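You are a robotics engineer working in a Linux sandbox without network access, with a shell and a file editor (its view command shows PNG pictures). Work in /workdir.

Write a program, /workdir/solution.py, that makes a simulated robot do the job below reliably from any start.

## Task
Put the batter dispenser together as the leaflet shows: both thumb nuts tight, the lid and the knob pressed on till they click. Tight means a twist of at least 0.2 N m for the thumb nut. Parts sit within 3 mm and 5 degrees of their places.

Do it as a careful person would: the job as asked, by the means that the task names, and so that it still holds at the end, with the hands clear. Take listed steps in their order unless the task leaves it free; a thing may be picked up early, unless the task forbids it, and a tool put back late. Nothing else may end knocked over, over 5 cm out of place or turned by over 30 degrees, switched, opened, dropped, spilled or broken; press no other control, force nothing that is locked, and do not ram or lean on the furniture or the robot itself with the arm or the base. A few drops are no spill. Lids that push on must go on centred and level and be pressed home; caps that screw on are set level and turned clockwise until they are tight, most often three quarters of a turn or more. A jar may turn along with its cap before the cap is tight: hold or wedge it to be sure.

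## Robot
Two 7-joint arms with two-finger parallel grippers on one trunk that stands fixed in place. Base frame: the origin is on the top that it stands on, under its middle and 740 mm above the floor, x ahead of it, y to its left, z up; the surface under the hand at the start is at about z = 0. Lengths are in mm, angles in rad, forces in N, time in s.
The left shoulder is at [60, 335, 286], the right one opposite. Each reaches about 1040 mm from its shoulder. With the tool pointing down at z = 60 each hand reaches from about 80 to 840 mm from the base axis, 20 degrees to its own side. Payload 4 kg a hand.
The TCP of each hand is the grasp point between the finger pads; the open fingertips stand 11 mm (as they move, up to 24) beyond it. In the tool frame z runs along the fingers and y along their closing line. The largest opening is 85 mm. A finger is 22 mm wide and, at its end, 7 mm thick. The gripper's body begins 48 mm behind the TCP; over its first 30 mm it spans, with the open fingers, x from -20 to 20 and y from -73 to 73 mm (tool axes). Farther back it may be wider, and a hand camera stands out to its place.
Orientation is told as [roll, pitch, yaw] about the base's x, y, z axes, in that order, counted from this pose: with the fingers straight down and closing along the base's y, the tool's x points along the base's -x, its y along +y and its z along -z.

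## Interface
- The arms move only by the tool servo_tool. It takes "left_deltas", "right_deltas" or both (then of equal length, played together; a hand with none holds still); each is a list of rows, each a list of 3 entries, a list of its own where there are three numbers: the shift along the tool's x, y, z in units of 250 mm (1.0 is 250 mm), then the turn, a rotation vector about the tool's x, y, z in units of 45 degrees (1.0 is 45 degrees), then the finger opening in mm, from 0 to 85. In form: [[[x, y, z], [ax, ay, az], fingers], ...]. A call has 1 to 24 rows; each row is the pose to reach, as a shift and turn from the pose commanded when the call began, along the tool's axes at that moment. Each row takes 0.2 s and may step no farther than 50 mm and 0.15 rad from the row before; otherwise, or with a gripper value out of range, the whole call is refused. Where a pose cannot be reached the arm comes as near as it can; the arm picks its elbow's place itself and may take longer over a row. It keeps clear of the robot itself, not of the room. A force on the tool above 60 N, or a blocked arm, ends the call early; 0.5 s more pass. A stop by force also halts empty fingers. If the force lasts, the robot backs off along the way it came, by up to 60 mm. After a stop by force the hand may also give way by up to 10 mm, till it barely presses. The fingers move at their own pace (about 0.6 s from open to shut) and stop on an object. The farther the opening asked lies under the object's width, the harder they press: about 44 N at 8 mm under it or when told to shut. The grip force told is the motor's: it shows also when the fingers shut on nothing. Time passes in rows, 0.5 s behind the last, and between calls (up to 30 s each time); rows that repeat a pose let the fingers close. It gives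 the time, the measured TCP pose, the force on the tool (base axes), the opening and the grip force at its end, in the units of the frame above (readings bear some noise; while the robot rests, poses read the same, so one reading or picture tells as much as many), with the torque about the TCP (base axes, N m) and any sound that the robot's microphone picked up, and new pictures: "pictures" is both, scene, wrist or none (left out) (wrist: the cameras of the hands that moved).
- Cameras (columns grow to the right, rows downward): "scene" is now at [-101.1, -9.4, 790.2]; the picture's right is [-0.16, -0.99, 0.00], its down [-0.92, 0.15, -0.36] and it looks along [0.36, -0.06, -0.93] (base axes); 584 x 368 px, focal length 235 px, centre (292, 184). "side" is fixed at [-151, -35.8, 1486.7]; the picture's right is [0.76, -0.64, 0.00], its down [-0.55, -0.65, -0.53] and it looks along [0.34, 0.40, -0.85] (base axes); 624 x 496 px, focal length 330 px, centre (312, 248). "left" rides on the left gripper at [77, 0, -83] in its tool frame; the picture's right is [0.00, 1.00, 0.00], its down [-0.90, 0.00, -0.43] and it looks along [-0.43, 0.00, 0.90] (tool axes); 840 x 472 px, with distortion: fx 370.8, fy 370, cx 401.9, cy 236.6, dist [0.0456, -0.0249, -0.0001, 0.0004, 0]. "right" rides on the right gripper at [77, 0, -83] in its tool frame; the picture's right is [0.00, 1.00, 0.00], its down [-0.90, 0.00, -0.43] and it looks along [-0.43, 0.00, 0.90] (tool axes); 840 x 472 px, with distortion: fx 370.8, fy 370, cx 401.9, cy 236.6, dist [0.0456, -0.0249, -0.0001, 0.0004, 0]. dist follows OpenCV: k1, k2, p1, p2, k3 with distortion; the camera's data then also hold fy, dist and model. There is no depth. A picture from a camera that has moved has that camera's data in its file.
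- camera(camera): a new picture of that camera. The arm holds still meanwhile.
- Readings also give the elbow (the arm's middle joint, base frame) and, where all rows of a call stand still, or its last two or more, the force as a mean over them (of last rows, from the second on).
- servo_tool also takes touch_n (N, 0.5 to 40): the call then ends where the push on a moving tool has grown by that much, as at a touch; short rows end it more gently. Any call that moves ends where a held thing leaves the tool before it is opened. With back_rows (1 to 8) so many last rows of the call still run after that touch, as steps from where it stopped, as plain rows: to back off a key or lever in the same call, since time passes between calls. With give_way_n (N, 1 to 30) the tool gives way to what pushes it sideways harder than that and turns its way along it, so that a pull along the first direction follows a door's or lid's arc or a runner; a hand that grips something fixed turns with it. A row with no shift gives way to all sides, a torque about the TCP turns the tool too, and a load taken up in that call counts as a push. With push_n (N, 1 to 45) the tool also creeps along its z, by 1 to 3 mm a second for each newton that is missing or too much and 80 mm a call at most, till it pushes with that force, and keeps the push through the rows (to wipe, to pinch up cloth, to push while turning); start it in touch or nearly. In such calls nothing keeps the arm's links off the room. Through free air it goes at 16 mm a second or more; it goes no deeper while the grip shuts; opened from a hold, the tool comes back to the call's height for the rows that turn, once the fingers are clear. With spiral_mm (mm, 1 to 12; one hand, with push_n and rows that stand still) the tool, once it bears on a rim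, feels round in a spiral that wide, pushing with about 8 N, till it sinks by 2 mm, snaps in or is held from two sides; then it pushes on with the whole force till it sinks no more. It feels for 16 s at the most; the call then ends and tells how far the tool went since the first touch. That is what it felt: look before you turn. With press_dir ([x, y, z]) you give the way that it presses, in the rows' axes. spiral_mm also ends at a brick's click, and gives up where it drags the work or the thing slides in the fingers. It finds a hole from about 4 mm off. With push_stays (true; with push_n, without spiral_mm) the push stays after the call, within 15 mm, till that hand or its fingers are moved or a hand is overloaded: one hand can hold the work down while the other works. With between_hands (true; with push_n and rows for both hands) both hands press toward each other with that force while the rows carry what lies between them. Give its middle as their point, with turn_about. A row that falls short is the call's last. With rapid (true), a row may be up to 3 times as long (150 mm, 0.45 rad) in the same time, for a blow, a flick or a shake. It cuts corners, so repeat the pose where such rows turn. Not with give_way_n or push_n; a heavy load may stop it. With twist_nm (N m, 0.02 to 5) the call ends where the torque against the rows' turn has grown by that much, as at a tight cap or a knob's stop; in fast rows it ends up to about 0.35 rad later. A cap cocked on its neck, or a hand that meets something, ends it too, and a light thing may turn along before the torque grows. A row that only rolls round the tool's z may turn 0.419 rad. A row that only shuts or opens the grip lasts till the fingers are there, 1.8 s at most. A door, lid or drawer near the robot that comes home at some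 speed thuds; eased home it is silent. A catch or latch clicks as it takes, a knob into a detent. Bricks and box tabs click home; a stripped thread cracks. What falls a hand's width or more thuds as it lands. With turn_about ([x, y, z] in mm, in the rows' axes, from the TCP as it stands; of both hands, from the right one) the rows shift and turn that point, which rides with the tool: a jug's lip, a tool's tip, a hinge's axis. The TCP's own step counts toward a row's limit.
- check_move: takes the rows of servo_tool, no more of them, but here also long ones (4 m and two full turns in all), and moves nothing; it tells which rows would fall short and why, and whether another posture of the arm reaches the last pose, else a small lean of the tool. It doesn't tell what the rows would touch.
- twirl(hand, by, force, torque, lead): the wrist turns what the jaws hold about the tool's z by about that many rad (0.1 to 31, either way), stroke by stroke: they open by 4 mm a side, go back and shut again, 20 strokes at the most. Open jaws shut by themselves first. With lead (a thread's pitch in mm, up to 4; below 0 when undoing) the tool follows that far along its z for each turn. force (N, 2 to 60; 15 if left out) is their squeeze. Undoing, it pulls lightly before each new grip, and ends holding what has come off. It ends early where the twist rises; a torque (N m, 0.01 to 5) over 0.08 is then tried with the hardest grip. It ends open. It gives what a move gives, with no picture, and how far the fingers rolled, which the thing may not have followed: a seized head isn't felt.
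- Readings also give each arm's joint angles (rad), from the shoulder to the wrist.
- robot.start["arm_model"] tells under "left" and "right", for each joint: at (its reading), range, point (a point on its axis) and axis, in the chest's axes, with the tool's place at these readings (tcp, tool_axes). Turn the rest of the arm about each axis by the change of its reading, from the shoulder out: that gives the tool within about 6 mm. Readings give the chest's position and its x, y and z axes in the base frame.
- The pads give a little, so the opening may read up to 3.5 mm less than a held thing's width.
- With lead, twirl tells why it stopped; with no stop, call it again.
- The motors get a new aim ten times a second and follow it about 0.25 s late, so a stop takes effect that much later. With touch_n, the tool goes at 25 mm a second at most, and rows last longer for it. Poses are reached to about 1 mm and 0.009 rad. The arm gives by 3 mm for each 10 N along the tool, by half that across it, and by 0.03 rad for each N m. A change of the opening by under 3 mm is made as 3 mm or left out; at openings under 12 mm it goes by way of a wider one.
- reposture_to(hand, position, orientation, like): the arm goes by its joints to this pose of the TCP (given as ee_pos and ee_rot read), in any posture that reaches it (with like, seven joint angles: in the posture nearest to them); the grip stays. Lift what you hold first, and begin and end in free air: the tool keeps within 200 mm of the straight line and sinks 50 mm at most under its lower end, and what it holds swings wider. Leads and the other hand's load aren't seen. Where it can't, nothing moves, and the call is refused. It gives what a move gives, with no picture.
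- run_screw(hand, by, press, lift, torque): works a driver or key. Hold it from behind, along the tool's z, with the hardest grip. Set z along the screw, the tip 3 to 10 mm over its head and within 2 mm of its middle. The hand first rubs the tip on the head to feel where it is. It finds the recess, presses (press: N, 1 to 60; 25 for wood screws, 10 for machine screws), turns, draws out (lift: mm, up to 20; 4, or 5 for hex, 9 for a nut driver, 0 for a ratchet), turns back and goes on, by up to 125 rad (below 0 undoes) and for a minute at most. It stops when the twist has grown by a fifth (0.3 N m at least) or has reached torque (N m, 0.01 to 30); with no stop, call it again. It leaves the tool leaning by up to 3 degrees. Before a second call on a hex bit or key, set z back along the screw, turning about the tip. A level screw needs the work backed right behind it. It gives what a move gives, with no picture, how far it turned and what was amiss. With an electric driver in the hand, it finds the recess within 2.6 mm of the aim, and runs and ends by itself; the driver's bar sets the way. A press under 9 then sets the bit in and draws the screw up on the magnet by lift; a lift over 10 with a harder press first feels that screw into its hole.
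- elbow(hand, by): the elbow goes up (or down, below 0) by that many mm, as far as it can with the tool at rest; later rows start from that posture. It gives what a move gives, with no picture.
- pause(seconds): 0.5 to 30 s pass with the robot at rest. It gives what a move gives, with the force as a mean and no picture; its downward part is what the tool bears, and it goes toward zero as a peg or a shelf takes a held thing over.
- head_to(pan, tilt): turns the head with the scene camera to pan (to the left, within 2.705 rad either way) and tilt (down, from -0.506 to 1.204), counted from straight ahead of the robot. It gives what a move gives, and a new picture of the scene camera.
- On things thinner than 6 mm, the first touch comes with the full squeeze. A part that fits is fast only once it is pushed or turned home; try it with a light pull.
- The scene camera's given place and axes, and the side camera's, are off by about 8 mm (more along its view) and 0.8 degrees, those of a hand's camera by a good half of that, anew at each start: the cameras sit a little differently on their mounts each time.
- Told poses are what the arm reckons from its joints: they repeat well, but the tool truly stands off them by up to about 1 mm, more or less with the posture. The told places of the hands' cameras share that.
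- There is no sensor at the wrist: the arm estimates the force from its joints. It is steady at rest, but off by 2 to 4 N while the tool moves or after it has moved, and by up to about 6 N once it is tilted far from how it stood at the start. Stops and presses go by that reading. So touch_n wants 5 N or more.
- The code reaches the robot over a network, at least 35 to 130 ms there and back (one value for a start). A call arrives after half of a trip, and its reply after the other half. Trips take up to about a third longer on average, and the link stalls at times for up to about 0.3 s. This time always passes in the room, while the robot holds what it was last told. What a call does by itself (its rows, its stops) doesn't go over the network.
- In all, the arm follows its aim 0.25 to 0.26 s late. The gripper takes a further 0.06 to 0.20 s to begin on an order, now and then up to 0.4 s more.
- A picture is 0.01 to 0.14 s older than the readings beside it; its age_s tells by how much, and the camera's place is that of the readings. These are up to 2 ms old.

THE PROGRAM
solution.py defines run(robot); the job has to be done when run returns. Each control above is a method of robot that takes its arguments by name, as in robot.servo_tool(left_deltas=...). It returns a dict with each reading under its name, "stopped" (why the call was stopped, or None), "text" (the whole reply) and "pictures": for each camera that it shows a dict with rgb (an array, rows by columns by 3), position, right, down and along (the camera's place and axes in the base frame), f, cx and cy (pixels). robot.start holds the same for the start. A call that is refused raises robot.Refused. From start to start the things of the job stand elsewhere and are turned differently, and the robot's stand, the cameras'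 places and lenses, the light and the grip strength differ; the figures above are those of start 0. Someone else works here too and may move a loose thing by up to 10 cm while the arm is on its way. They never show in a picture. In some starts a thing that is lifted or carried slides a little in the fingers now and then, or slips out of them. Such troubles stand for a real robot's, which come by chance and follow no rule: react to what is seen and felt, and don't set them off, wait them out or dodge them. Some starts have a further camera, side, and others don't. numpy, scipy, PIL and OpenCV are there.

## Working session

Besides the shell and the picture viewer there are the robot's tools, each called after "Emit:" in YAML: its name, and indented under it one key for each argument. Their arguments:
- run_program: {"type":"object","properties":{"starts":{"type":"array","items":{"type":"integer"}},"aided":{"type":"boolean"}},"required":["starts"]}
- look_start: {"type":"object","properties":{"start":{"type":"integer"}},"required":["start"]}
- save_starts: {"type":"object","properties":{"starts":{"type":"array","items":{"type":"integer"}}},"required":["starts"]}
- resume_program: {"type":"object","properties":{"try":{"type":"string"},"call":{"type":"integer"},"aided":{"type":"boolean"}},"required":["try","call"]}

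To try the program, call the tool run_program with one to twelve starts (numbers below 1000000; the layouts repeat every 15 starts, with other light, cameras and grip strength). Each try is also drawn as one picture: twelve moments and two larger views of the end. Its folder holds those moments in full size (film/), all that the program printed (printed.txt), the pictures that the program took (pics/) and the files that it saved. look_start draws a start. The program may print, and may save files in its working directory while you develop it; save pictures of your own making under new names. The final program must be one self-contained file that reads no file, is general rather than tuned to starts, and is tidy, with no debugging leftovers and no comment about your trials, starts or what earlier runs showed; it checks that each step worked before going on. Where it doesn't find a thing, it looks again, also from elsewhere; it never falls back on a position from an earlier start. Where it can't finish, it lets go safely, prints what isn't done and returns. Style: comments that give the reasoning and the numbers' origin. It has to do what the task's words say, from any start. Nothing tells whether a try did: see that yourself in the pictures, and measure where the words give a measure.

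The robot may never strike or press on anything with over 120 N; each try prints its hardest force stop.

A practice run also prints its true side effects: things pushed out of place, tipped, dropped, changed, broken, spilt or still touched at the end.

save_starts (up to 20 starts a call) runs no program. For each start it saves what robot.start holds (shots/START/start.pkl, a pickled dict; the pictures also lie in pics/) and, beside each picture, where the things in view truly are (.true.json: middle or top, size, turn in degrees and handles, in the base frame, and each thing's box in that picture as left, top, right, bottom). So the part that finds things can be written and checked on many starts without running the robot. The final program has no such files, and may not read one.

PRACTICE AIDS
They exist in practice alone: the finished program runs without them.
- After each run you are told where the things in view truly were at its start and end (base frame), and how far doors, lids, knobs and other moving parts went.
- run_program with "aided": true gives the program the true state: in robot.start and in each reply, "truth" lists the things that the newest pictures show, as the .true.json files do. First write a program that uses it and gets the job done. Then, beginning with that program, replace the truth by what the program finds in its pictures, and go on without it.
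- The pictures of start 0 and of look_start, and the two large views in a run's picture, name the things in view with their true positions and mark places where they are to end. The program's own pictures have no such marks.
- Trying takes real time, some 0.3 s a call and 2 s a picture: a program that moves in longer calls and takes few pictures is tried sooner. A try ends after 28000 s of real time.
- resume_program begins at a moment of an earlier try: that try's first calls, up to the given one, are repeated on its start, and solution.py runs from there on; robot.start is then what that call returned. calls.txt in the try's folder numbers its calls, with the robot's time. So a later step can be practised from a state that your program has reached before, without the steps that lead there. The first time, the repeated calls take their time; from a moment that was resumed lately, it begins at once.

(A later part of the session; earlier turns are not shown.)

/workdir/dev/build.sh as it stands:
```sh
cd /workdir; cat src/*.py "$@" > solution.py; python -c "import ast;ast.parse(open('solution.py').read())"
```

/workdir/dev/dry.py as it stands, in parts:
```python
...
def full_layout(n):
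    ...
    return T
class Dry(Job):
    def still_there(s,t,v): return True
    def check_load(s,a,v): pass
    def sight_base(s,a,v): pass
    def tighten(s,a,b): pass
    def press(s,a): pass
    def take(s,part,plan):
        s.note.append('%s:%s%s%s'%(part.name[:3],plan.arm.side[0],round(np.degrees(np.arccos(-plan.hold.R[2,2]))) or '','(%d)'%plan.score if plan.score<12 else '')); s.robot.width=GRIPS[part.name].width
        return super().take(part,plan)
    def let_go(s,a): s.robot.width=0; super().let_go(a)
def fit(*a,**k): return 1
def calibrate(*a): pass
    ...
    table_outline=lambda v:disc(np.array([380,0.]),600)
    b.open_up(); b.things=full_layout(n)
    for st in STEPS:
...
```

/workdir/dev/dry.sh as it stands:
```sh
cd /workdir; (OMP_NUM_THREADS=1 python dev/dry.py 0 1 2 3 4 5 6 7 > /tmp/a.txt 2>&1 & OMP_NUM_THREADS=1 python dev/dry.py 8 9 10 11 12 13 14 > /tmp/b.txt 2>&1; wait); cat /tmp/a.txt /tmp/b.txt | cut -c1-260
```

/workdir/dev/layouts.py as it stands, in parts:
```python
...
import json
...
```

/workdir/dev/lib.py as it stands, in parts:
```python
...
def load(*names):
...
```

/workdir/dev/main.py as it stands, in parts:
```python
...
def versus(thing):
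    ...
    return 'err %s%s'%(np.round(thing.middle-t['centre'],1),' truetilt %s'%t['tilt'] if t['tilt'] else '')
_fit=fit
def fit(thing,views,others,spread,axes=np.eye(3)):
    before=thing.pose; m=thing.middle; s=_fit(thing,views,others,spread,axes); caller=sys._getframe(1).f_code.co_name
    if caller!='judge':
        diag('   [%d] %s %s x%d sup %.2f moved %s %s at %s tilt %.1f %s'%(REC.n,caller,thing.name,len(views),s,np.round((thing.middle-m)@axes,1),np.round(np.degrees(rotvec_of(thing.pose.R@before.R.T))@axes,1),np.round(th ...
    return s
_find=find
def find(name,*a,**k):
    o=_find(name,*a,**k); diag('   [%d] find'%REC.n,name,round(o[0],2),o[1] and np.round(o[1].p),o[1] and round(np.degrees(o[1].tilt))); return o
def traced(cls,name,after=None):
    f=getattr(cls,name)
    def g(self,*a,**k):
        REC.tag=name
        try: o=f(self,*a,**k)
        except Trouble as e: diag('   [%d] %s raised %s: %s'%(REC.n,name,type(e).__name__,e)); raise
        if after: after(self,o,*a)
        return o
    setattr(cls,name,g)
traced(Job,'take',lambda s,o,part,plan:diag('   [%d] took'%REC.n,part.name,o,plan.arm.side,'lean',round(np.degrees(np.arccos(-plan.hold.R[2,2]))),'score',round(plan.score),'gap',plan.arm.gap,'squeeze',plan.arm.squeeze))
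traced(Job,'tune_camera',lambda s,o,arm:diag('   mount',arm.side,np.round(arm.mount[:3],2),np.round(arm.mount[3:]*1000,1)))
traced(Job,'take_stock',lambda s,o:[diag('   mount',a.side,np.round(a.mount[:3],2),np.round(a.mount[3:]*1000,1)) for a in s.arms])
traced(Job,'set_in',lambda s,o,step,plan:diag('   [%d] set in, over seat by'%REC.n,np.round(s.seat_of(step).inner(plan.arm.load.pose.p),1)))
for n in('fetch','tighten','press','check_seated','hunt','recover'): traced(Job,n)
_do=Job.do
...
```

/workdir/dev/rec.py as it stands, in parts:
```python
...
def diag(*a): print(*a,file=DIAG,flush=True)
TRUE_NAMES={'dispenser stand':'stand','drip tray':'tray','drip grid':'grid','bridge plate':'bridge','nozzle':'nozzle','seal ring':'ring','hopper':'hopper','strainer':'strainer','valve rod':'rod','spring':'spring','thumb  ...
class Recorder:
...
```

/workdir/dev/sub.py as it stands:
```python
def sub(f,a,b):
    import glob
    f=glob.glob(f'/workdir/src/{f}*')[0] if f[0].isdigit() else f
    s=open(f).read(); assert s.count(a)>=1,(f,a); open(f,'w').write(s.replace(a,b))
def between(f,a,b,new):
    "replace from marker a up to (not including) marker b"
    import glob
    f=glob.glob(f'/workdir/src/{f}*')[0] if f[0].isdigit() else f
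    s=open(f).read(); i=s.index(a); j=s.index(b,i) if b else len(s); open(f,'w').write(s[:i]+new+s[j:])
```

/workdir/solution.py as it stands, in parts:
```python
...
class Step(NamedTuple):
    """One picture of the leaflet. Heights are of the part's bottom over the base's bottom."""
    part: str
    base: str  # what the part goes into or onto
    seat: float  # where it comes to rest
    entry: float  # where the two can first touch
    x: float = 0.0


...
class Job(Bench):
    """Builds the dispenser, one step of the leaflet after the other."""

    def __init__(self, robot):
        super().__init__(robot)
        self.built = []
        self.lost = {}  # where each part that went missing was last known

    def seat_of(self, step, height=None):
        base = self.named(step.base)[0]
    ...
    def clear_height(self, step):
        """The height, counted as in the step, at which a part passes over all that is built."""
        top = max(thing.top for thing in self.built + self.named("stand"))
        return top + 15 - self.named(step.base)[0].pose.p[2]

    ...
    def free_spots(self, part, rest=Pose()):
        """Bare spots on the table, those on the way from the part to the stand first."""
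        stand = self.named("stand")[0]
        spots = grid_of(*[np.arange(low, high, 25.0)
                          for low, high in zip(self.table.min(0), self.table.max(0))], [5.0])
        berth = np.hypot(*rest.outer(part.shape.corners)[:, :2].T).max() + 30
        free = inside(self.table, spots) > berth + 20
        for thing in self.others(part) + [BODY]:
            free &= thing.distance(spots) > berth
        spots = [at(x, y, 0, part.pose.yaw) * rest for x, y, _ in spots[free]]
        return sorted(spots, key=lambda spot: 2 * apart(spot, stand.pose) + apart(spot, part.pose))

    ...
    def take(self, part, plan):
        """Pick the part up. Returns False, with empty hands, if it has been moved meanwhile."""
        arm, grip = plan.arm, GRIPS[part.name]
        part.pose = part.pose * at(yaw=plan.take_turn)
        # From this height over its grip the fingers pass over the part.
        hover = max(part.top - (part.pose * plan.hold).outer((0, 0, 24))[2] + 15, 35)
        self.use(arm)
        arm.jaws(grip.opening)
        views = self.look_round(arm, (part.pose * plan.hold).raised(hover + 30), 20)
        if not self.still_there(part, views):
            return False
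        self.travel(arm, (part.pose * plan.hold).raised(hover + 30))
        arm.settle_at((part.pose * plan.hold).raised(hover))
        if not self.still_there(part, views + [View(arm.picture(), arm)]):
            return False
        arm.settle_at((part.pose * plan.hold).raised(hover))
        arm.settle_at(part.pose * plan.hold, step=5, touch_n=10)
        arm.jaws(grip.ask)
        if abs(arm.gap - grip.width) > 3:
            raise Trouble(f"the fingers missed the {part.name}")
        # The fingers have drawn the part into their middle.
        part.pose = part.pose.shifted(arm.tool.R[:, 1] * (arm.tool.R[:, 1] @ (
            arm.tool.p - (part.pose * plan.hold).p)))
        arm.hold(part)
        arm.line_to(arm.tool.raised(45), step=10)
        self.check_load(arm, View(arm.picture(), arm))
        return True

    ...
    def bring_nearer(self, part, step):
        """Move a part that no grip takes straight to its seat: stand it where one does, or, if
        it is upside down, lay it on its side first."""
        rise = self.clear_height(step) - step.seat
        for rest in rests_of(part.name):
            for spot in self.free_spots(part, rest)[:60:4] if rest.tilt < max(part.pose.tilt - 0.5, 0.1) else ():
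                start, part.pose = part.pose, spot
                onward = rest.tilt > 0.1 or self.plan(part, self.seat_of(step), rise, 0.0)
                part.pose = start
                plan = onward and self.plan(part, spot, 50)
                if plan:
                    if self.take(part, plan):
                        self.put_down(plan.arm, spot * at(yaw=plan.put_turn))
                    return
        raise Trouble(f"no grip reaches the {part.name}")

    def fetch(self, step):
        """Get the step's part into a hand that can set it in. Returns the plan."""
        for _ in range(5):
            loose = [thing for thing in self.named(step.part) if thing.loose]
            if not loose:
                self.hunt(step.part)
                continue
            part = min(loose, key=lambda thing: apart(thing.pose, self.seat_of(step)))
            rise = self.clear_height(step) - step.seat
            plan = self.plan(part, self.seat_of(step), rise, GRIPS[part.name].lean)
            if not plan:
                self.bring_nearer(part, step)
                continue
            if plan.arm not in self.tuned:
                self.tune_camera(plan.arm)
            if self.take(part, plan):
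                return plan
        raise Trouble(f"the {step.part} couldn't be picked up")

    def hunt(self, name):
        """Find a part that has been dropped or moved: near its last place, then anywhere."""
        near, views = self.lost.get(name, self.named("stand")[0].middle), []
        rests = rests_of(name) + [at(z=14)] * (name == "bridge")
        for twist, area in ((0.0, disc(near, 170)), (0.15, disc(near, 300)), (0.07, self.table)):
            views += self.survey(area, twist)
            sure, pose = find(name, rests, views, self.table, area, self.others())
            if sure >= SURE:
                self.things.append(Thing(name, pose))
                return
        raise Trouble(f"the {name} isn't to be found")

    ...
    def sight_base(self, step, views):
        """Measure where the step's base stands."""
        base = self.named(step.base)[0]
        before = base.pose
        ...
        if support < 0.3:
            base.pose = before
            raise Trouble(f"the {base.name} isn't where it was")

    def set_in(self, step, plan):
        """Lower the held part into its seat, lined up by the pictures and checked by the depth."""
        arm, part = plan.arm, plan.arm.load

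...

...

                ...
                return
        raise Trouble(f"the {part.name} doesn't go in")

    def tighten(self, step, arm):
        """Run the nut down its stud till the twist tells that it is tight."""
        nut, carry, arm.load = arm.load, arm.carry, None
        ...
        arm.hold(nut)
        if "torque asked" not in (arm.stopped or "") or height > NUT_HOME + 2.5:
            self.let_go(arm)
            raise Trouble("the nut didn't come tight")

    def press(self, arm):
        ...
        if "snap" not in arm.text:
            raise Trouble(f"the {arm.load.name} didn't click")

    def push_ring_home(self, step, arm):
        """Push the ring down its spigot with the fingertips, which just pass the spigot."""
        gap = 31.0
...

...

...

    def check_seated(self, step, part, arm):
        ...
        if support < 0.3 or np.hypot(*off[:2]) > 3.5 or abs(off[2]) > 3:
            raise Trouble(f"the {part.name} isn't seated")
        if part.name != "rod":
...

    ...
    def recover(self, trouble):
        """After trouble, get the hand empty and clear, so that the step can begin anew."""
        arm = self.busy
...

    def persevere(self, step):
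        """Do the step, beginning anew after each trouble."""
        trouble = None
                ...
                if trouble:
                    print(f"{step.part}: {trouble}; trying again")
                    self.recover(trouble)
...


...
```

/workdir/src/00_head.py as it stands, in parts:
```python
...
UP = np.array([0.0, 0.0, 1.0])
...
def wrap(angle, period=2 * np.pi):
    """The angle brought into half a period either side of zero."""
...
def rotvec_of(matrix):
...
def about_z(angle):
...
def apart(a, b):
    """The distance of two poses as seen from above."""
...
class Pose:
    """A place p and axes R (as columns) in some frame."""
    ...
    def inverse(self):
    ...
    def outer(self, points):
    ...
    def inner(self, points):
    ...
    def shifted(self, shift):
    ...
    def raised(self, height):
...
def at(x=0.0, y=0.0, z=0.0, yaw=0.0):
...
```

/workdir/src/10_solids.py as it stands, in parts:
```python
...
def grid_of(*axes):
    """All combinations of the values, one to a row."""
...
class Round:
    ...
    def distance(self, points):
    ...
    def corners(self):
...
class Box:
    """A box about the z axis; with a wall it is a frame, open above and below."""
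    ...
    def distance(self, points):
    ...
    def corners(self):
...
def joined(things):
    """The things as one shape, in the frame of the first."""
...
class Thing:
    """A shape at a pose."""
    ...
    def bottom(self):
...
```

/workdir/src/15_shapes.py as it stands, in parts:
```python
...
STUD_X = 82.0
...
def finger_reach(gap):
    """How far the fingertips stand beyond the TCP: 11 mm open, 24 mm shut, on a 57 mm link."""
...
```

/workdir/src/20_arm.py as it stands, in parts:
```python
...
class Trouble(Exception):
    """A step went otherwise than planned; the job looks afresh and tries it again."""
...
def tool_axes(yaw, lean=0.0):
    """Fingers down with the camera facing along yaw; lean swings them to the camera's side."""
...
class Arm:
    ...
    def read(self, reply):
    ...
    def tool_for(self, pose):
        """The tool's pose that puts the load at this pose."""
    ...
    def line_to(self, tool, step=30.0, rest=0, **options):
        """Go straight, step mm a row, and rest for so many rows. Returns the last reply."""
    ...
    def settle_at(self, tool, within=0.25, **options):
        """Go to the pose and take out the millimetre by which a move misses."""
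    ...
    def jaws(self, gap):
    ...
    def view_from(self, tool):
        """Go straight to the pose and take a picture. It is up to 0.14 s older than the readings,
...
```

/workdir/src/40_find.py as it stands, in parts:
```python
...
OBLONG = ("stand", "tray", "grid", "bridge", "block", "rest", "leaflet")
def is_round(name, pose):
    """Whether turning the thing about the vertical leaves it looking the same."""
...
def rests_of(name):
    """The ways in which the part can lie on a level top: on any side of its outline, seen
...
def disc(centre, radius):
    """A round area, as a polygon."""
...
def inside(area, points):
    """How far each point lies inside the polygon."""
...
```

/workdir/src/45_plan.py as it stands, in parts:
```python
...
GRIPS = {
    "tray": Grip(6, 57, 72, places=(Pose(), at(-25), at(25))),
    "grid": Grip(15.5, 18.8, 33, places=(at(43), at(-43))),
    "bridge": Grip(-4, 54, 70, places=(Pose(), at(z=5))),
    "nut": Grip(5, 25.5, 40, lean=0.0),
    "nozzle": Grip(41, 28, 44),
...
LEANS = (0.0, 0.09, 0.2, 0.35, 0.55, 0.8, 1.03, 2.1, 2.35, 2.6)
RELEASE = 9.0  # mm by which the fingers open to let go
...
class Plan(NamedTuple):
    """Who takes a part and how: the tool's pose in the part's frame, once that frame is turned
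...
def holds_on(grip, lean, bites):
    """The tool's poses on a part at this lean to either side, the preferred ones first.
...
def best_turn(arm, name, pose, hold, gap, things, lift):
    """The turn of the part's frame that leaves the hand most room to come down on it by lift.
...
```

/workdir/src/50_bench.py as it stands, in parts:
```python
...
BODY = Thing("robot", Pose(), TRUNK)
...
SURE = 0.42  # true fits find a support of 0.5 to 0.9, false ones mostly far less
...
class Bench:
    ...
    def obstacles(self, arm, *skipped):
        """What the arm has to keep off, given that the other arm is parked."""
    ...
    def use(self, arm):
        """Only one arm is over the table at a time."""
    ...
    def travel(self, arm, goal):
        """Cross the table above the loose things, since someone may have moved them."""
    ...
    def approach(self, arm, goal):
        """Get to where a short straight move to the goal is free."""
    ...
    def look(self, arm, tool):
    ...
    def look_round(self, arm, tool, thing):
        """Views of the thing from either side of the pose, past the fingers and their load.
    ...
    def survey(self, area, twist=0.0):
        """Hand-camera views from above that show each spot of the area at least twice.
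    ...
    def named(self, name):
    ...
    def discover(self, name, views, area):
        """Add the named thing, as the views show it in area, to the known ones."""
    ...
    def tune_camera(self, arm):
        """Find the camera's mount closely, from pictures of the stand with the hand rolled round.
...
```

```bash
cd /workdir && cat > src/55_hands.py <<'EOF'


# ---------------------------------------------------------------- handling loose parts

TOUCH = 7.0  # N: safely above the 4 N by which the force reading errs in motion
GUARD = 12.0  # N: ends a move on which nothing should be met
# Level tops on which a dropped part can come to lie: their length, width and height.
FLOORS = {"stand": (208, 128, 15.7), "grid": (100, 48, 14), "bridge": (200, 54, 8),
          "block": (140, 60, 30), "lid": (90, 90, 11), "leaflet": (420, 193, 3)}


class Handler(Bench):
    """Picks parts up, puts them down and finds them again."""

    def __init__(self, robot):
        super().__init__(robot)
        self.lost = {}  # where each part that went missing was last known

    def plan(self, part, goal, rise, most_lean=np.pi):
        """The best way to carry the part to goal, coming down on that by rise; None if none."""
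        grip, best = GRIPS[part.name], (-np.inf, None)
        # A part that lies on its side leaves the fingers less depth.
        bites = (8,) if part.pose.tilt < 0.2 else (8, 3, -2)
        for lean in (lean for lean in LEANS if lean <= most_lean):
            for arm in self.arms:
                things = self.obstacles(arm, part)
                for rank, hold in enumerate(holds_on(grip, lean, bites)):
                    take, spin = best_turn(arm, part.name, part.pose, hold, grip.opening, things, 70)
                    if take < 0:
                        continue
                    put, _ = best_turn(arm, part.name, goal, hold, grip.width + RELEASE, things, rise)
                    # Room at the part counts most, as the neighbours' places are less sure.
                    score = (min(take, 12) + 0.3 * (take + put) - 14 * lean - 0.5 * rank
                             + 2 * (arm is self.busy))
                    if put >= 0 and score > best[0]:
                        best = (score, Plan(arm, hold, spin))
            if best[0] > 22 - 14 * lean:
                break
        return best[1]

    def facing(self, arm, goal, rise):
        """The turn about its own axis with which the load is best set down at goal, or None."""
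        gap = GRIPS[arm.load.name].width + RELEASE
        score, spin = best_turn(arm, arm.load.name, goal, arm.carry.inverse(), gap,
                                self.obstacles(arm), rise)
        return at(yaw=spin) if score >= 0 else None

    def free_spots(self, part, rest=Pose()):
        """Bare spots on the table, those on the way from the part to the stand first."""
        stand = self.named("stand")[0]
        spots = grid_of(*[np.arange(low, high, 25.0)
                          for low, high in zip(self.table.min(0), self.table.max(0))], [5.0])
        berth = np.hypot(*rest.outer(part.shape.corners)[:, :2].T).max() + 30
        free = inside(self.table, spots) > berth + 20
        for thing in self.others(part) + [BODY]:
            free &= thing.distance(spots) > berth
        spots = [at(x, y, 0, part.pose.yaw) * rest for x, y, _ in spots[free]]
        return sorted(spots, key=lambda spot: 2 * apart(spot, stand.pose) + apart(spot, part.pose))

    def forget(self, thing):
        self.lost[thing.name] = thing.middle
        self.things.remove(thing)

    def confirm(self, part, views, reach, height):
        """Fit a part that is taken to lie within reach and height (mm) of its known pose."""
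        twin, spin = copy(part), 0 if is_round(part.name, part.pose) else reach / 100
        if fit_either(twin, views, self.others(part), (reach, reach, height, 0, 0, spin),
                      (reach, reach, 6 * height, 0.2 * height, 0.2 * height, 2 * spin)) < SURE:
            self.forget(part)
            raise Trouble(f"the {part.name} isn't where it was")
        part.pose = twin.pose

    def check_load(self, arm, view):
        """Measure how the part sits in the fingers. One that slides sinks and swivels on the pads."""
        pads = Pose(arm.tool.outer((0, 0, finger_reach(arm.gap) - 8)), about_z(arm.tool.yaw))
        twin = copy(arm.load)
        if fit_either(twin, [view], [], (0.1, 0.1, 1.5, 0, 0.003, 0),
                      (1.5, 0.4, 9, 0.01, 0.2, 0.01), pads) < 0.3:
            raise Trouble(f"the {twin.name} doesn't sit in the fingers as it should")
        arm.load.pose = twin.pose
        arm.hold(arm.load)

    def take(self, part, plan):
        """Close the fingers on the part, after a last look that it is still there."""
        arm, grip = plan.arm, GRIPS[part.name]
        part.pose = part.pose * at(yaw=plan.spin)

        def tool_at(height):
            return (part.pose * plan.hold).raised(height)

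        # From this height over its grip the fingers pass over the part.
        hover = max(part.top + 15 - tool_at(0).outer((0, 0, 24))[2], 35)
        self.use(arm)
        arm.jaws(grip.opening)
        before = part.pose
        self.confirm(part, self.look_round(arm, tool_at(hover + 30), part), 8, 1)
        if np.linalg.norm(part.pose.p - before.p) > 10 or abs(part.pose.tilt - before.tilt) > 0.1:
            raise Trouble(f"the {part.name} lies otherwise than planned for")
        self.confirm(part, [self.look(arm, tool_at(hover))], 1.5, 0.1)
        arm.settle_at(tool_at(hover), within=1.0)
        arm.settle_at(tool_at(0), step=5, touch_n=GUARD)
        arm.jaws(grip.ask)
        if abs(arm.gap - grip.width) > 3:
            raise Trouble(f"the fingers missed the {part.name}")
        # The fingers have drawn the part into their middle and squared it up.
        part.pose = arm.tool * plan.hold.inverse()
        view = arm.view_from(arm.tool)
        fit(part, [view], [], (0.5, 0.3, 0.1, 0, 0, 0.005 * (part.name in OBLONG)),
            Pose(part.middle, about_z(arm.tool.yaw)))
        arm.hold(part)

    def rise_clear(self, arm):
        """Go straight up till the fingers and their load are over whatever stands round them."""
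        low = min([arm.tool.outer((0, 0, 24))[2] - 8] + ([arm.load.bottom] if arm.load else []))
        column = np.linspace(arm.tool.p * (1, 1, 0), arm.tool.p, 30)
        top = max([0] + [thing.top for thing in self.others()
                         if thing.name != "leaflet" and thing.distance(column).min() < 45])
        arm.line_to(arm.tool.raised(max(top + 15 - low, 20)), step=8)

    def let_go(self, arm):
        part, arm.load = arm.load, None
        arm.jaws(round(GRIPS[part.name].width + RELEASE))
        self.rise_clear(arm)

    def put_down(self, arm, rest=Pose(), spots=None):
        """Stand the load on the first of the spots that leaves the hand room, or on any free one."""
        part = arm.load
        for spot in spots or self.free_spots(part, rest):
            facing = self.facing(arm, spot, 60)
            if facing:
                self.travel(arm, arm.tool_for(spot.raised(60) * facing))
                arm.line_to(arm.tool_for(spot.raised(-2) * facing), step=3, touch_n=TOUCH)
                self.let_go(arm)
                part.pose = spot * facing
                return
        raise Trouble(f"no room to put the {part.name} down")

    def hunt(self, name):
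        """Find a part that has been dropped or moved: near its last place, then anywhere."""
        near, views = self.lost.get(name, self.named("stand")[0].middle), []
        for twist, area in ((0.0, disc(near, 150)), (0.15, disc(near, 300)), (0.07, self.table)):
            views += self.survey(area, twist)
            if name in ("rod", "bridge") and self.find_with_holder(name, views, area):
                return
            others = self.others()
            finds = [find(Thing(name), rests_of(name), views, self.table, area, others)]
            for floor in others if finds[0][0] < SURE + 0.1 else ():
                if floor.name in FLOORS and inside(area, [floor.middle])[0] > -60:
                    length, width, height = FLOORS[floor.name]
                    top = floor.pose.outer(Box(length, width, 0, height).corners()[:4])
                    rests = [rest.raised(top[0, 2]) for rest in rests_of(name)]
                    finds.append(find(Thing(name), rests, views, self.table, top[:, :2], others, floor))
            sure, pose = max(finds, key=lambda found: found[0])
            if sure >= SURE:
                self.things.append(Thing(name, pose))
                return
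        raise Trouble(f"the {name} isn't to be found")

    def find_with_holder(self, name, views, area):
        """Look for the rod in its block or the bridge on its rest, which may have been moved too."""
        holders = self.named("block" if name == "rod" else "rest")
        self.things = [thing for thing in self.things if thing not in holders]
        if name == "rod" and not self.discover("block", views, area):
            self.things += holders
        found = self.discover(name, views, area)
        if name == "bridge" and not found:
            self.things += holders
        return found
EOF
cat > src/60_job.py <<'EOF'


# ---------------------------------------------------------------- the job

class Step(NamedTuple):
    """One picture of the leaflet. Heights are of the part's bottom over the base's bottom."""
    part: str
    base: str  # the thing by which the part is lined up
    seat: float  # where it comes to rest
    entry: float  # where it can first touch what is built
    slack: float = 2.0  # how far over its seat it may stand when merely set in
    x: float = 0.0


STUD_X_NUTS = (-STUD_X, STUD_X)
STEPS = (
    Step("tray", "stand", 15.7, 18.5),
    Step("grid", "tray", 4, 18),
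    Step("bridge", "stand", 78, 94.6),
    # A nut stands on the first turn of its thread, 7.5 mm over the bridge.
    *[Step("nut", "bridge", 8, 16.6, slack=9, x=x) for x in (-STUD_X, STUD_X)],
    Step("nozzle", "bridge", -18, 8),
    Step("ring", "nozzle", 36, 60, slack=19),  # its rubber drags on the spigot
    Step("hopper", "nozzle", 44, 60),
    Step("strainer", "hopper", 50, 100),
    Step("rod", "hopper", 2, 78),
    Step("spring", "rod", 79.5, 144),
    # The lid and the knob stand on their catches. The lid meets the rod before the hopper.
    Step("lid", "hopper", 93, 146, slack=5),
    Step("knob", "lid", 41, 53, slack=5),
)
NUT_TWIST = 0.3  # N m: half as much again as the 0.2 that counts as tight
THREAD_PITCH = 1.25  # mm: a nut sinks 7.5 mm in six turns
# Where else to try when a part stands on the rim of its seat, in mm along the hand's x and y.
# The closest fits leave 0.5 mm of play, and the pictures tell x less well than y.
FEELERS = ((0, 0), (0.7, 0), (-0.7, 0), (0.35, 0.6), (-0.35, -0.6), (-0.35, 0.6), (0.35, -0.6),
           (1.4, 0), (-1.4, 0), (0, 1.3), (0, -1.3), (2.2, 0), (-2.2, 0))


class Shifted(Trouble):
    """What is built doesn't stand where it did."""


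class Job(Handler):
    """Builds the dispenser, one step of the leaflet after the other."""

    def __init__(self, robot):
        super().__init__(robot)
        self.built = []

    def seat_of(self, step, height=None):
        base = self.named(step.base)[0]
        return base.pose * at(step.x, 0, step.seat if height is None else height)

    def clear_height(self, step):
        """The height, counted as in the step, at which a part passes over all that is built."""
        top = max(thing.top for thing in self.built + self.named("stand"))
        return top + 15 - self.named(step.base)[0].pose.p[2]

    def in_seat(self, step, part, slack):
        """Whether the part is within the job's 3 mm and 5 degrees of its seat, or slack over it."""
        off = self.seat_of(step).inverse() * part.pose
        askew = max(off.tilt, abs(wrap(off.yaw, np.pi)) if part.name in OBLONG else 0)
        return np.hypot(*off.p[:2]) < 3 and -3 < off.p[2] < slack and askew < np.radians(5)

    # -------- fetching

    def bring_nearer(self, part, step):
        """Move a part that no grip takes straight to its seat: stand it where one does, or, if
        it is upside down, lay it on its side first."""
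        rise = self.clear_height(step) - step.seat
        for rest in rests_of(part.name):
            if rest.tilt < max(part.pose.tilt - 0.5, 0.1):
                for spot in self.free_spots(part, rest)[:60:4]:
                    start, part.pose = part.pose, spot
                    onward = rest.tilt > 0.1 or self.plan(part, self.seat_of(step), rise, 0.0)
                    part.pose = start
                    plan = onward and self.plan(part, spot, 60)
                    if plan:
                        self.take(part, plan)
                        self.rise_clear(plan.arm)
                        return self.put_down(plan.arm, spots=[spot])
        raise Trouble(f"no grip reaches the {part.name}")

    def fetch(self, step):
        """Get the step's part into a hand that can set it in."""
        for _ in range(4):
            if not any(thing.loose for thing in self.named(step.part)):
                self.hunt(step.part)
            part = min((thing for thing in self.named(step.part) if thing.loose),
                       key=lambda thing: np.linalg.norm(thing.pose.p - self.seat_of(step).p))
            rise = self.clear_height(step) - step.seat
            plan = self.plan(part, self.seat_of(step), rise, GRIPS[part.name].lean)
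            if plan:
                if plan.arm not in self.tuned:
                    self.tune_camera(plan.arm)
                return self.take(part, plan)
            self.bring_nearer(part, step)
        raise Trouble(f"no grip takes the {step.part} to its seat")

    # -------- setting in

    def sight_base(self, step, views):
        """The base's pose as these views show it. Its level place is kept for later steps."""
        base = self.named(step.base)[0]
        twin = copy(base)
        spin, tilt = 0.03 * (base.name in OBLONG), 0.02 * (base.name == "rod")
        if fit(twin, views, self.others(base), (4, 4, 0.5, tilt, tilt, spin)) < 0.33:
            raise Shifted(f"the {base.name} isn't where it was")
        base.pose = Pose((*twin.pose.p[:2], base.pose.p[2]), twin.pose.R)
        return twin.pose

    def set_in(self, step, arm):
        """Lower the held part into its seat, lined up by the pictures and checked by the depth."""
        part, clear = arm.load, self.clear_height(step)
        base = self.named(step.base)[0].pose
        facing = self.facing(arm, self.seat_of(step), clear - step.seat)
        if not facing:
            raise Trouble(f"the hand has no room to set the {part.name} in")

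        def tool_at(height, feeler=(0, 0)):
            pose = base * at(step.x, 0, height) * facing
            return arm.tool_for(pose.shifted(about_z(arm.tool.yaw) @ (*feeler, 0)))

        def height():
            return base.inner(part.pose.p)[2]

        views = self.look_round(arm, tool_at(clear), self.named(step.base)[0])
        self.check_load(arm, views[-1])
        base = self.sight_base(step, views)
        if np.arccos(-tool_at(clear).R[2, 2]) > GRIPS[part.name].lean + 0.04:
            raise Trouble(f"the {part.name} has swivelled in the fingers")
        self.approach(arm, tool_at(clear))
        arm.settle_at(tool_at(clear), within=1.5)
        arm.settle_at(tool_at(step.entry + 5), within=1.5, step=5, touch_n=GUARD)
        view = arm.view_from(arm.tool)
        self.check_load(arm, view)
        base = self.sight_base(step, views + [view])
        rim, feeler, untried = step.entry, FEELERS[0], list(FEELERS[1:])
        while True:
            arm.settle_at(tool_at(rim + 3, feeler))
            if not arm.line_to(tool_at(rim - 4, feeler), step=1.5, touch_n=TOUCH)["stopped"]:
                arm.line_to(tool_at(step.seat - 3, feeler), step=3, touch_n=TOUCH)
            if height() < step.seat + step.slack:
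                return
            if height() < rim - 5:  # past one rim and on the next
                untried = [offset for offset in FEELERS if offset != feeler]
            if not untried:
                raise Trouble(f"the {part.name} doesn't go in")
            rim = height()
            arm.line_to(arm.tool.raised(3))
            self.check_load(arm, arm.view_from(arm.tool))
            feeler = untried.pop(0)

    def tighten(self, step, arm):
        """Run the nut down its stud till the twist tells that it is tight."""
        nut, start, arm.load = arm.load, arm.tool, None
        # A call makes 2.6 turns, and six bring the nut home.
        for _ in range(4):
            arm.read(self.robot.twirl(hand=arm.side, by=31.0, force=15, torque=NUT_TWIST,
                                      lead=THREAD_PITCH))
            if arm.stopped:
                break
        tight, arm.asked = "torque asked" in (arm.stopped or ""), arm.gap
        nut.pose = self.seat_of(step, step.seat if tight else step.seat + 4)
        self.rise_clear(arm)
        arm.line_to(Pose(arm.tool.p, start.R))
        if not tight:
            raise Trouble("the nut didn't come tight")

    def press(self, arm):
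        """Push the held part down, harder each time, till it clicks; catches take at 13 to 18 N."""
        for force in (20, 28, 36):
            arm.line_to(arm.tool.raised(-14), step=1.5, touch_n=force)
            if arm.clicked:
                return
        raise Trouble(f"the {arm.load.name} didn't click")

    def push_ring_home(self, step, arm):
        """Push the ring down its spigot with the fingertips, which just pass the spigot."""
        gap = 31.0
        arm.jaws(gap)

        def tool_at(height):
            return Pose(self.seat_of(step, height + 8 + finger_reach(gap)).p, tool_axes(arm.tool.yaw))

        arm.settle_at(tool_at(step.entry + 2))
        arm.line_to(tool_at(step.seat - 3), step=2, touch_n=GUARD)
        self.rise_clear(arm)

    def check_seated(self, step, part, arm):
        """See that the part stands in its seat, and count it as built if so."""
        seat = self.seat_of(step)
        part.pose = at(*seat.p, part.pose.yaw)
        views = self.look_round(arm, Pose(arm.tool.p + UP * 10, tool_axes(arm.tool.yaw)), part)
        self.confirm(part, views, 3, 1)
        if not self.in_seat(step, part, 3):
            raise Trouble(f"the {part.name} isn't seated")
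        part.pose = at(*part.pose.p[:2], seat.p[2], part.pose.yaw)
        part.loose = False
        self.built.append(part)

    def do(self, step):
        if not self.busy.load:
            self.fetch(step)
        arm, part = self.busy, self.busy.load
        arm.clicked = False
        if not self.in_seat(step, part, step.slack):
            self.rise_clear(arm)
            self.set_in(step, arm)
        if part.name == "nut":
            self.tighten(step, arm)
        else:
            if part.name in ("lid", "knob"):
                self.press(arm)
            self.let_go(arm)
        if part.name == "ring":
            self.push_ring_home(step, arm)
        self.check_seated(step, part, arm)

    # -------- trouble

    def find_stand_again(self):
        """Look for the stand with all that is built on it, and see that the last part still sits."""
        members = self.named("stand") + self.built
        old, area = members[0].pose, disc(members[0].pose.p, 130)
        sure, pose = find(Thing("stand", shape=joined(members)), [Pose()], self.survey(area),
                          self.table, area, self.others(*members))
        if sure < SURE:
            raise Trouble("the stand isn't to be found")
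        # Its two ends are alike, so it is taken to have turned the least.
        motion = at(*pose.p, old.yaw + wrap(pose.yaw - old.yaw, np.pi)) * old.inverse()
        for thing in members:
            thing.pose = motion * thing.pose

    def recover(self, step, trouble):
        """After trouble, get the hand empty and clear, so that the step can begin anew."""
        arm, part = self.busy, self.busy.load
        if isinstance(trouble, Slipped):
            arm.load = None
            if apart(part.pose, self.seat_of(step)) < 4:
                part.pose = at(*self.seat_of(step).p, part.pose.yaw)
            else:
                self.forget(part)
        if not arm.load:
            arm.jaws(min(max(round(arm.gap + RELEASE), 30), 85))
        self.rise_clear(arm)
        if arm.load:
            self.put_down(arm)
        if isinstance(trouble, Shifted):
            self.find_stand_again()

    def persevere(self, step):
        """Do the step, beginning anew after each trouble."""
        trouble = None
        for _ in range(8):
            try:
                if trouble:
                    print(f"{step.part}: {trouble}; trying again")
                    self.recover(step, trouble)
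                return self.do(step)
            except Trouble as error:
                trouble = error
        raise trouble
EOF
sed -i '/^STUD_X_NUTS/d' src/60_job.py
python - <<'EOF'
exec(open('/workdir/dev/sub.py').read())
f='/workdir/dev/main.py'
between(f,'_fit=fit','def traced','''_fit=fit
def fit(thing,views,others,spread,frame=None):
    before=thing.pose; m=thing.middle; s=_fit(thing,views,others,spread,frame); f=sys._getframe(1); caller=f.f_code.co_name
    if caller=='fit_either': fit.last=fit.last[-1:]+[s]
    elif caller!='judge': report(caller,thing,views,'%.2f'%s,before,m,frame)
    return s
fit.last=[]
def report(caller,thing,views,s,before,m,frame):
    axes=frame.R if frame else np.eye(3)
    diag('   [%d] %s %s x%d sup %s moved %s %s at %s %s %s'%(REC.n,caller,thing.name,len(views),s,np.round((thing.middle-m)@axes,1),np.round(np.degrees(rotvec_of(thing.pose.R@before.R.T))@axes,1),np.round(thing.pose.p,1),'tilt %.1f'%np.degrees(thing.pose.tilt) if thing.pose.tilt>.01 else '',versus(thing)))
_either=fit_either
def fit_either(thing,views,others,a,b,frame=None):
    before=thing.pose; m=thing.middle; s=_either(thing,views,others,a,b,frame)
    report(sys._getframe(1).f_code.co_name,thing,views,'%.2f/%.2f'%tuple(fit.last),before,m,frame); return s
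_find=find
def find(t,*a,**k):
    o=_find(t,*a,**k); diag('   [%d] find'%REC.n,t.name,round(o[0],2),o[1] and np.round(o[1].p),o[1] and round(np.degrees(o[1].tilt)),a[5].name if len(a)>5 else ''); return o
''')
between(f,"traced(Job,'take',","traced(Job,'tune_camera'",'''traced(Job,'take',lambda s,o,part,plan:diag('   [%d] took'%REC.n,part.name,plan.arm.side,'lean',round(np.degrees(np.arccos(-plan.hold.R[2,2]))),'gap',plan.arm.gap))
''')
sub(f,"lambda s,o,step,plan:diag('   [%d] set in, over seat by'%REC.n,np.round(s.seat_of(step).inner(plan.arm.load.pose.p),1))","lambda s,o,step,arm:diag('   [%d] set in, over seat by'%REC.n,np.round(s.seat_of(step).inner(arm.load.pose.p),1))")
sub(f,"for n in('fetch','tighten','press','check_seated','hunt','recover')","for n in('tighten','press','check_seated','hunt','recover')")
f='/workdir/dev/dry.py'
between(f,'class Dry','def fit(','''class Dry(Job):
    def confirm(s,*a): pass
    def check_load(s,a,v): pass
    def sight_base(s,a,v): return s.named(a.base)[0].pose
    def tighten(s,a,b): s.let_go(b)
    def press(s,a): pass
    def take(s,part,plan):
        s.note.append('%s:%s%s'%(part.name[:3],plan.arm.side[0],round(np.degrees(np.arccos(-plan.hold.R[2,2]))) or '')); s.robot.width=GRIPS[part.name].width
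        return super().take(part,plan)
    def let_go(s,a): s.robot.width=0; super().let_go(a)
''')
sub(f,"b.things=full_layout(n)","b.things=full_layout(n); b.busy=b.arms[0]")
EOF
sh dev/build.sh dev/rec.py dev/main.py; time sh dev/dry.sh
```

```text
0 tra:l gri:l bri:l nut:l nut:l noz:r rin:r hop:r str:l rod:l spr:l lid:l20 kno:l 61 24010 18s
<string>:1566: RuntimeWarning: invalid value encountered in arccos
1 tra:l gri:l bri:l nut:l nut:l11 nut:l noz:l11 rin:l5 hop:r str:l rod:l spr:l lid:l20 kno:l 78 25829 20s
2 tra:l gri:l bri:l nut:l nut:l noz:l rin:l hop:l str:l20 str:l rod:l spr:l lid:l20 kno:l11 66 21913 20s
3 tra:l gri:l bri:l nut:l nut:l5 nut:l noz:l11 rin:l5 hop:l str:l rod:l spr:l lid:r20 kno:l 85 27006 25s
4 tra:l gri:l bri:l nut:l nut:l noz:l rin:l hop:l str:l rod:l spr:l lid:l kno:l 65 21326 21s
5 tra:l gri:l bri:l nut:l nut:l noz:l rin:l hop:r str:l rod:l spr:l lid:l kno:l 67 24222 20s
6 tra:l gri:l bri:l nut:l nut:l noz:l20 rin:l hop:r str:l rod:l spr:l lid:l kno:l 77 24978 21s
7 tra:l gri:l bri:l nut:l nut:l noz:l rin:l hop:l str:l rod:l spr:l lid:r kno:l20 75 24299 17s
8 tra:l gri:l bri:l nut:l nut:l noz:l32 rin:l hop:r str:l rod:l spr:l lid:l kno:l 66 23470 20s
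9 tra:l gri:l5 bri:l nut:l nut:l noz:l rin:l hop:l str:l rod:l spr:l lid:l11 kno:l 60 21094 18s
<string>:1566: RuntimeWarning: invalid value encountered in arccos
10 tra:l gri:l bri:l nut:r nut:r noz:r rin:r hop:r str:r rod:r spr:r lid:r kno:r 76 23639 17s
11 tra:l gri:l bri:l nut:l nut:l noz:l rin:l hop:l str:l rod:l spr:l11 lid:r kno:l 69 23644 21s
12 tra:r11 gri:l bri:l nut:l nut:l noz:l rin:l hop:l str:l rod:l spr:l lid:r kno:l 75 25929 25s
13 tra:l gri:l bri:l nut:l nut:l noz:l rin:l hop:r str:l rod:l spr:l lid:l20 kno:l20 62 23541 23s
14 tra:l gri:l bri:l nut:l nut:l noz:l rin:l hop:l str:l rod:l spr:l20 lid:l kno:l5 70 21286 19s
real	2m43.805s
user	4m47.191s
sys	0m5.263s
```

```bash
cd /workdir && sed -i 's/np.arccos(-tool_at(clear).R\[2, 2\]) >/np.pi - tool_at(clear).tilt >/' src/60_job.py && sed -i 's/np.arccos(-plan.hold.R\[2,2\])/np.pi-plan.hold.tilt/' dev/main.py dev/dry.py && sh dev/build.sh dev/rec.py dev/main.py
```

```text
(no output)
```

Emit:
run_program:
  starts: [1]
  aided: true

```text
start 1: the program ran to its end; ended at 1647 s after 617 calls; force stops 0; side effects: bd nozzle on the floor; picture: runs/014_start1/film.png
truly, at the start (base frame, mm): dispenser stand middle [427.0, 160.0, 48.0], turned -137.0 degrees; drip tray middle [557.0, 283.0, 9.0], turned 43.0 degrees; drip grid middle [718.0, 328.0, 14.0], turned -29.0 degrees; bridge plate middle [580.0, 444.0, 18.0], turned 55.0 degrees; nozzle middle [165.0, -260.0, 30.0], turned -119.0 degrees; seal ring middle [780.0, 457.0, 4.0], turned -173.0 degrees; hopper middle [178.0, 255.0, 50.0], turned -179.0 degrees; strainer middle [200.0, -137.0, 14.0], turned -163.0 degrees; valve rod middle [401.0, -83.0, 72.0], turned 49.0 degrees; spring middle [288.0, 43.0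, 16.0], turned 50.0 degrees; thumb nut middle [819.0, 324.0, 9.0], turned 118.0 degrees; thumb nut middle [513.0, 97.0, 9.0], turned -9.0 degrees; hopper lid middle [131.0, 38.0, 17.0], turned -61.0 degrees; lift knob middle [654.0, 393.0, 14.0], turned 79.0 degrees; leaflet middle [381.0, 531.0, 133.0], turned 54.0 degrees; drying block middle [371.0, -117.0, 15.0], turned 49.0 degrees
truly, at the end (base frame, mm): dispenser stand middle [427.0, 160.0, 48.0], turned -137.0 degrees; drip tray middle [427.0, 161.0, 25.0], turned 43.0 degrees; drip grid middle [427.0, 160.0, 34.0], turned 42.0 degrees; bridge plate middle [426.0, 161.0, 82.0], turned 43.0 degrees; nozzle middle [-40.0, 109.0, -716.0], turned 179.0 degrees; seal ring middle [780.0, 457.0, 4.0], turned -173.0 degrees; hopper middle [178.0, 255.0, 50.0], turned -179.0 degrees; strainer middle [200.0, -137.0, 14.0], turned -163.0 degrees; valve rod middle [401.0, -83.0, 72.0], turned 49.0 degrees; spring middle [288.0, 43.0, 16.0], turned 50.0 degrees; thumb nut middle [366.0, 105.0, 95.0], turned -104.0 degrees; thumb nut middle [487.0, 216.0, 95.0], turned -15.0 degrees; hopper lid middle [131.0, 38.0, 17.0], turned -61.0 degrees; lift knob middle [654.0, 393.0, 14.0], turned 79.0 degrees; leaflet middle [381.0, 531.0, 133.0], turned 54.0 degrees
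grid: it left the fingers; trying again
nozzle: it left the fingers; trying again
nozzle: the nozzle isn't to be found; trying again
nozzle: the nozzle isn't to be found; trying again
nozzle: the nozzle isn't to be found; trying again
nozzle: the nozzle isn't to be found; trying again
nozzle: the nozzle isn't to be found; trying again
nozzle: the nozzle isn't to be found; trying again
FAILED after 5 Trouble("the nozzle isn't to be found")
real 895 cpu 154
```

Emit:
run_program:
  starts: [10]
  aided: true

```text
start 10: the program ran to its end; ended at 1543 s after 645 calls; force stops 0; side effects: none; picture: runs/015_start10/film.png
truly, at the start (base frame, mm): dispenser stand middle [375.0, -231.0, 48.0], turned 88.0 degrees; drip tray middle [536.0, -187.0, 9.0], turned 138.0 degrees; drip grid middle [476.0, -31.0, 14.0], turned -80.0 degrees; bridge plate middle [332.0, 56.0, 18.0], turned 81.0 degrees; nozzle middle [491.0, -374.0, 30.0], turned 72.0 degrees; seal ring middle [547.0, 150.0, 4.0], turned -142.0 degrees; hopper middle [315.0, -461.0, 50.0], turned 108.0 degrees; strainer middle [457.0, -540.0, 14.0], turned 80.0 degrees; valve rod middle [577.0, -388.0, 72.0], turned 95.0 degrees; spring middle [468.0, -680.0, 16.0], turned -86.0 degrees; thumb nut middle [616.0, -29.0, 9.0], turned -106.0 degrees; thumb nut middle [446.0, 92.0, 9.0], turned -157.0 degrees; hopper lid middle [246.0, -594.0, 17.0], turned 15.0 degrees; lift knob middle [389.0, -81.0, 14.0], turned 85.0 degrees; drying block middle [581.0, -433.0, 15.0], turned 95.0 degrees; wooden rest middle [332.0, 56.0, 7.0], turned 81.0 degrees
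truly, at the end (base frame, mm): dispenser stand middle [376.0, -231.0, 48.0], turned 88.0 degrees; drip tray middle [376.0, -230.0, 25.0], turned -93.0 degrees; drip grid middle [376.0, -231.0, 34.0], turned -92.0 degrees; bridge plate middle [376.0, -230.0, 82.0], turned 88.0 degrees; nozzle middle [368.0, -191.0, 110.0], turned -7.0 degrees; seal ring middle [365.0, -182.0, 106.0], turned -157.0 degrees; hopper middle [287.0, -114.0, 40.0], turned 46.0 degrees; strainer middle [360.0, 163.0, 16.0], turned -89.0 degrees; valve rod middle [274.0, -242.0, 14.0], turned -90.0 degrees; spring middle [468.0, -680.0, 16.0], turned -86.0 degrees; thumb nut middle [372.0, -313.0, 95.0], turned -159.0 degrees; thumb nut middle [379.0, -149.0, 95.0], turned 162.0 degrees; hopper lid middle [246.0, -594.0, 17.0], turned 15.0 degrees; lift knob middle [389.0, -81.0, 14.0], turned 85.0 degrees
nut: the nut has swivelled in the fingers; trying again
ring: the ring doesn't sit in the fingers as it should; trying again
ring: the ring isn't where it was; trying again
ring: the ring doesn't sit in the fingers as it should; trying again
ring: the ring isn't where it was; trying again
strainer: the hand has no room to set the strainer in; trying again
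strainer: the hand has no room to set the strainer in; trying again
strainer: the hand has no room to set the strainer in; trying again
rod: the hopper isn't where it was; trying again
rod: the rod isn't where it was; trying again
rod: no grip reaches the rod; trying again
rod: no grip reaches the rod; trying again
rod: no grip reaches the rod; trying again
rod: no grip reaches the rod; trying again
rod: no grip reaches the rod; trying again
FAILED after 9 Trouble('no grip reaches the rod')
real 845 cpu 117
```

```bash
ls /workdir/runs | tail -4
```

```text
013_start0
013_start1
014_start1
015_start10
```

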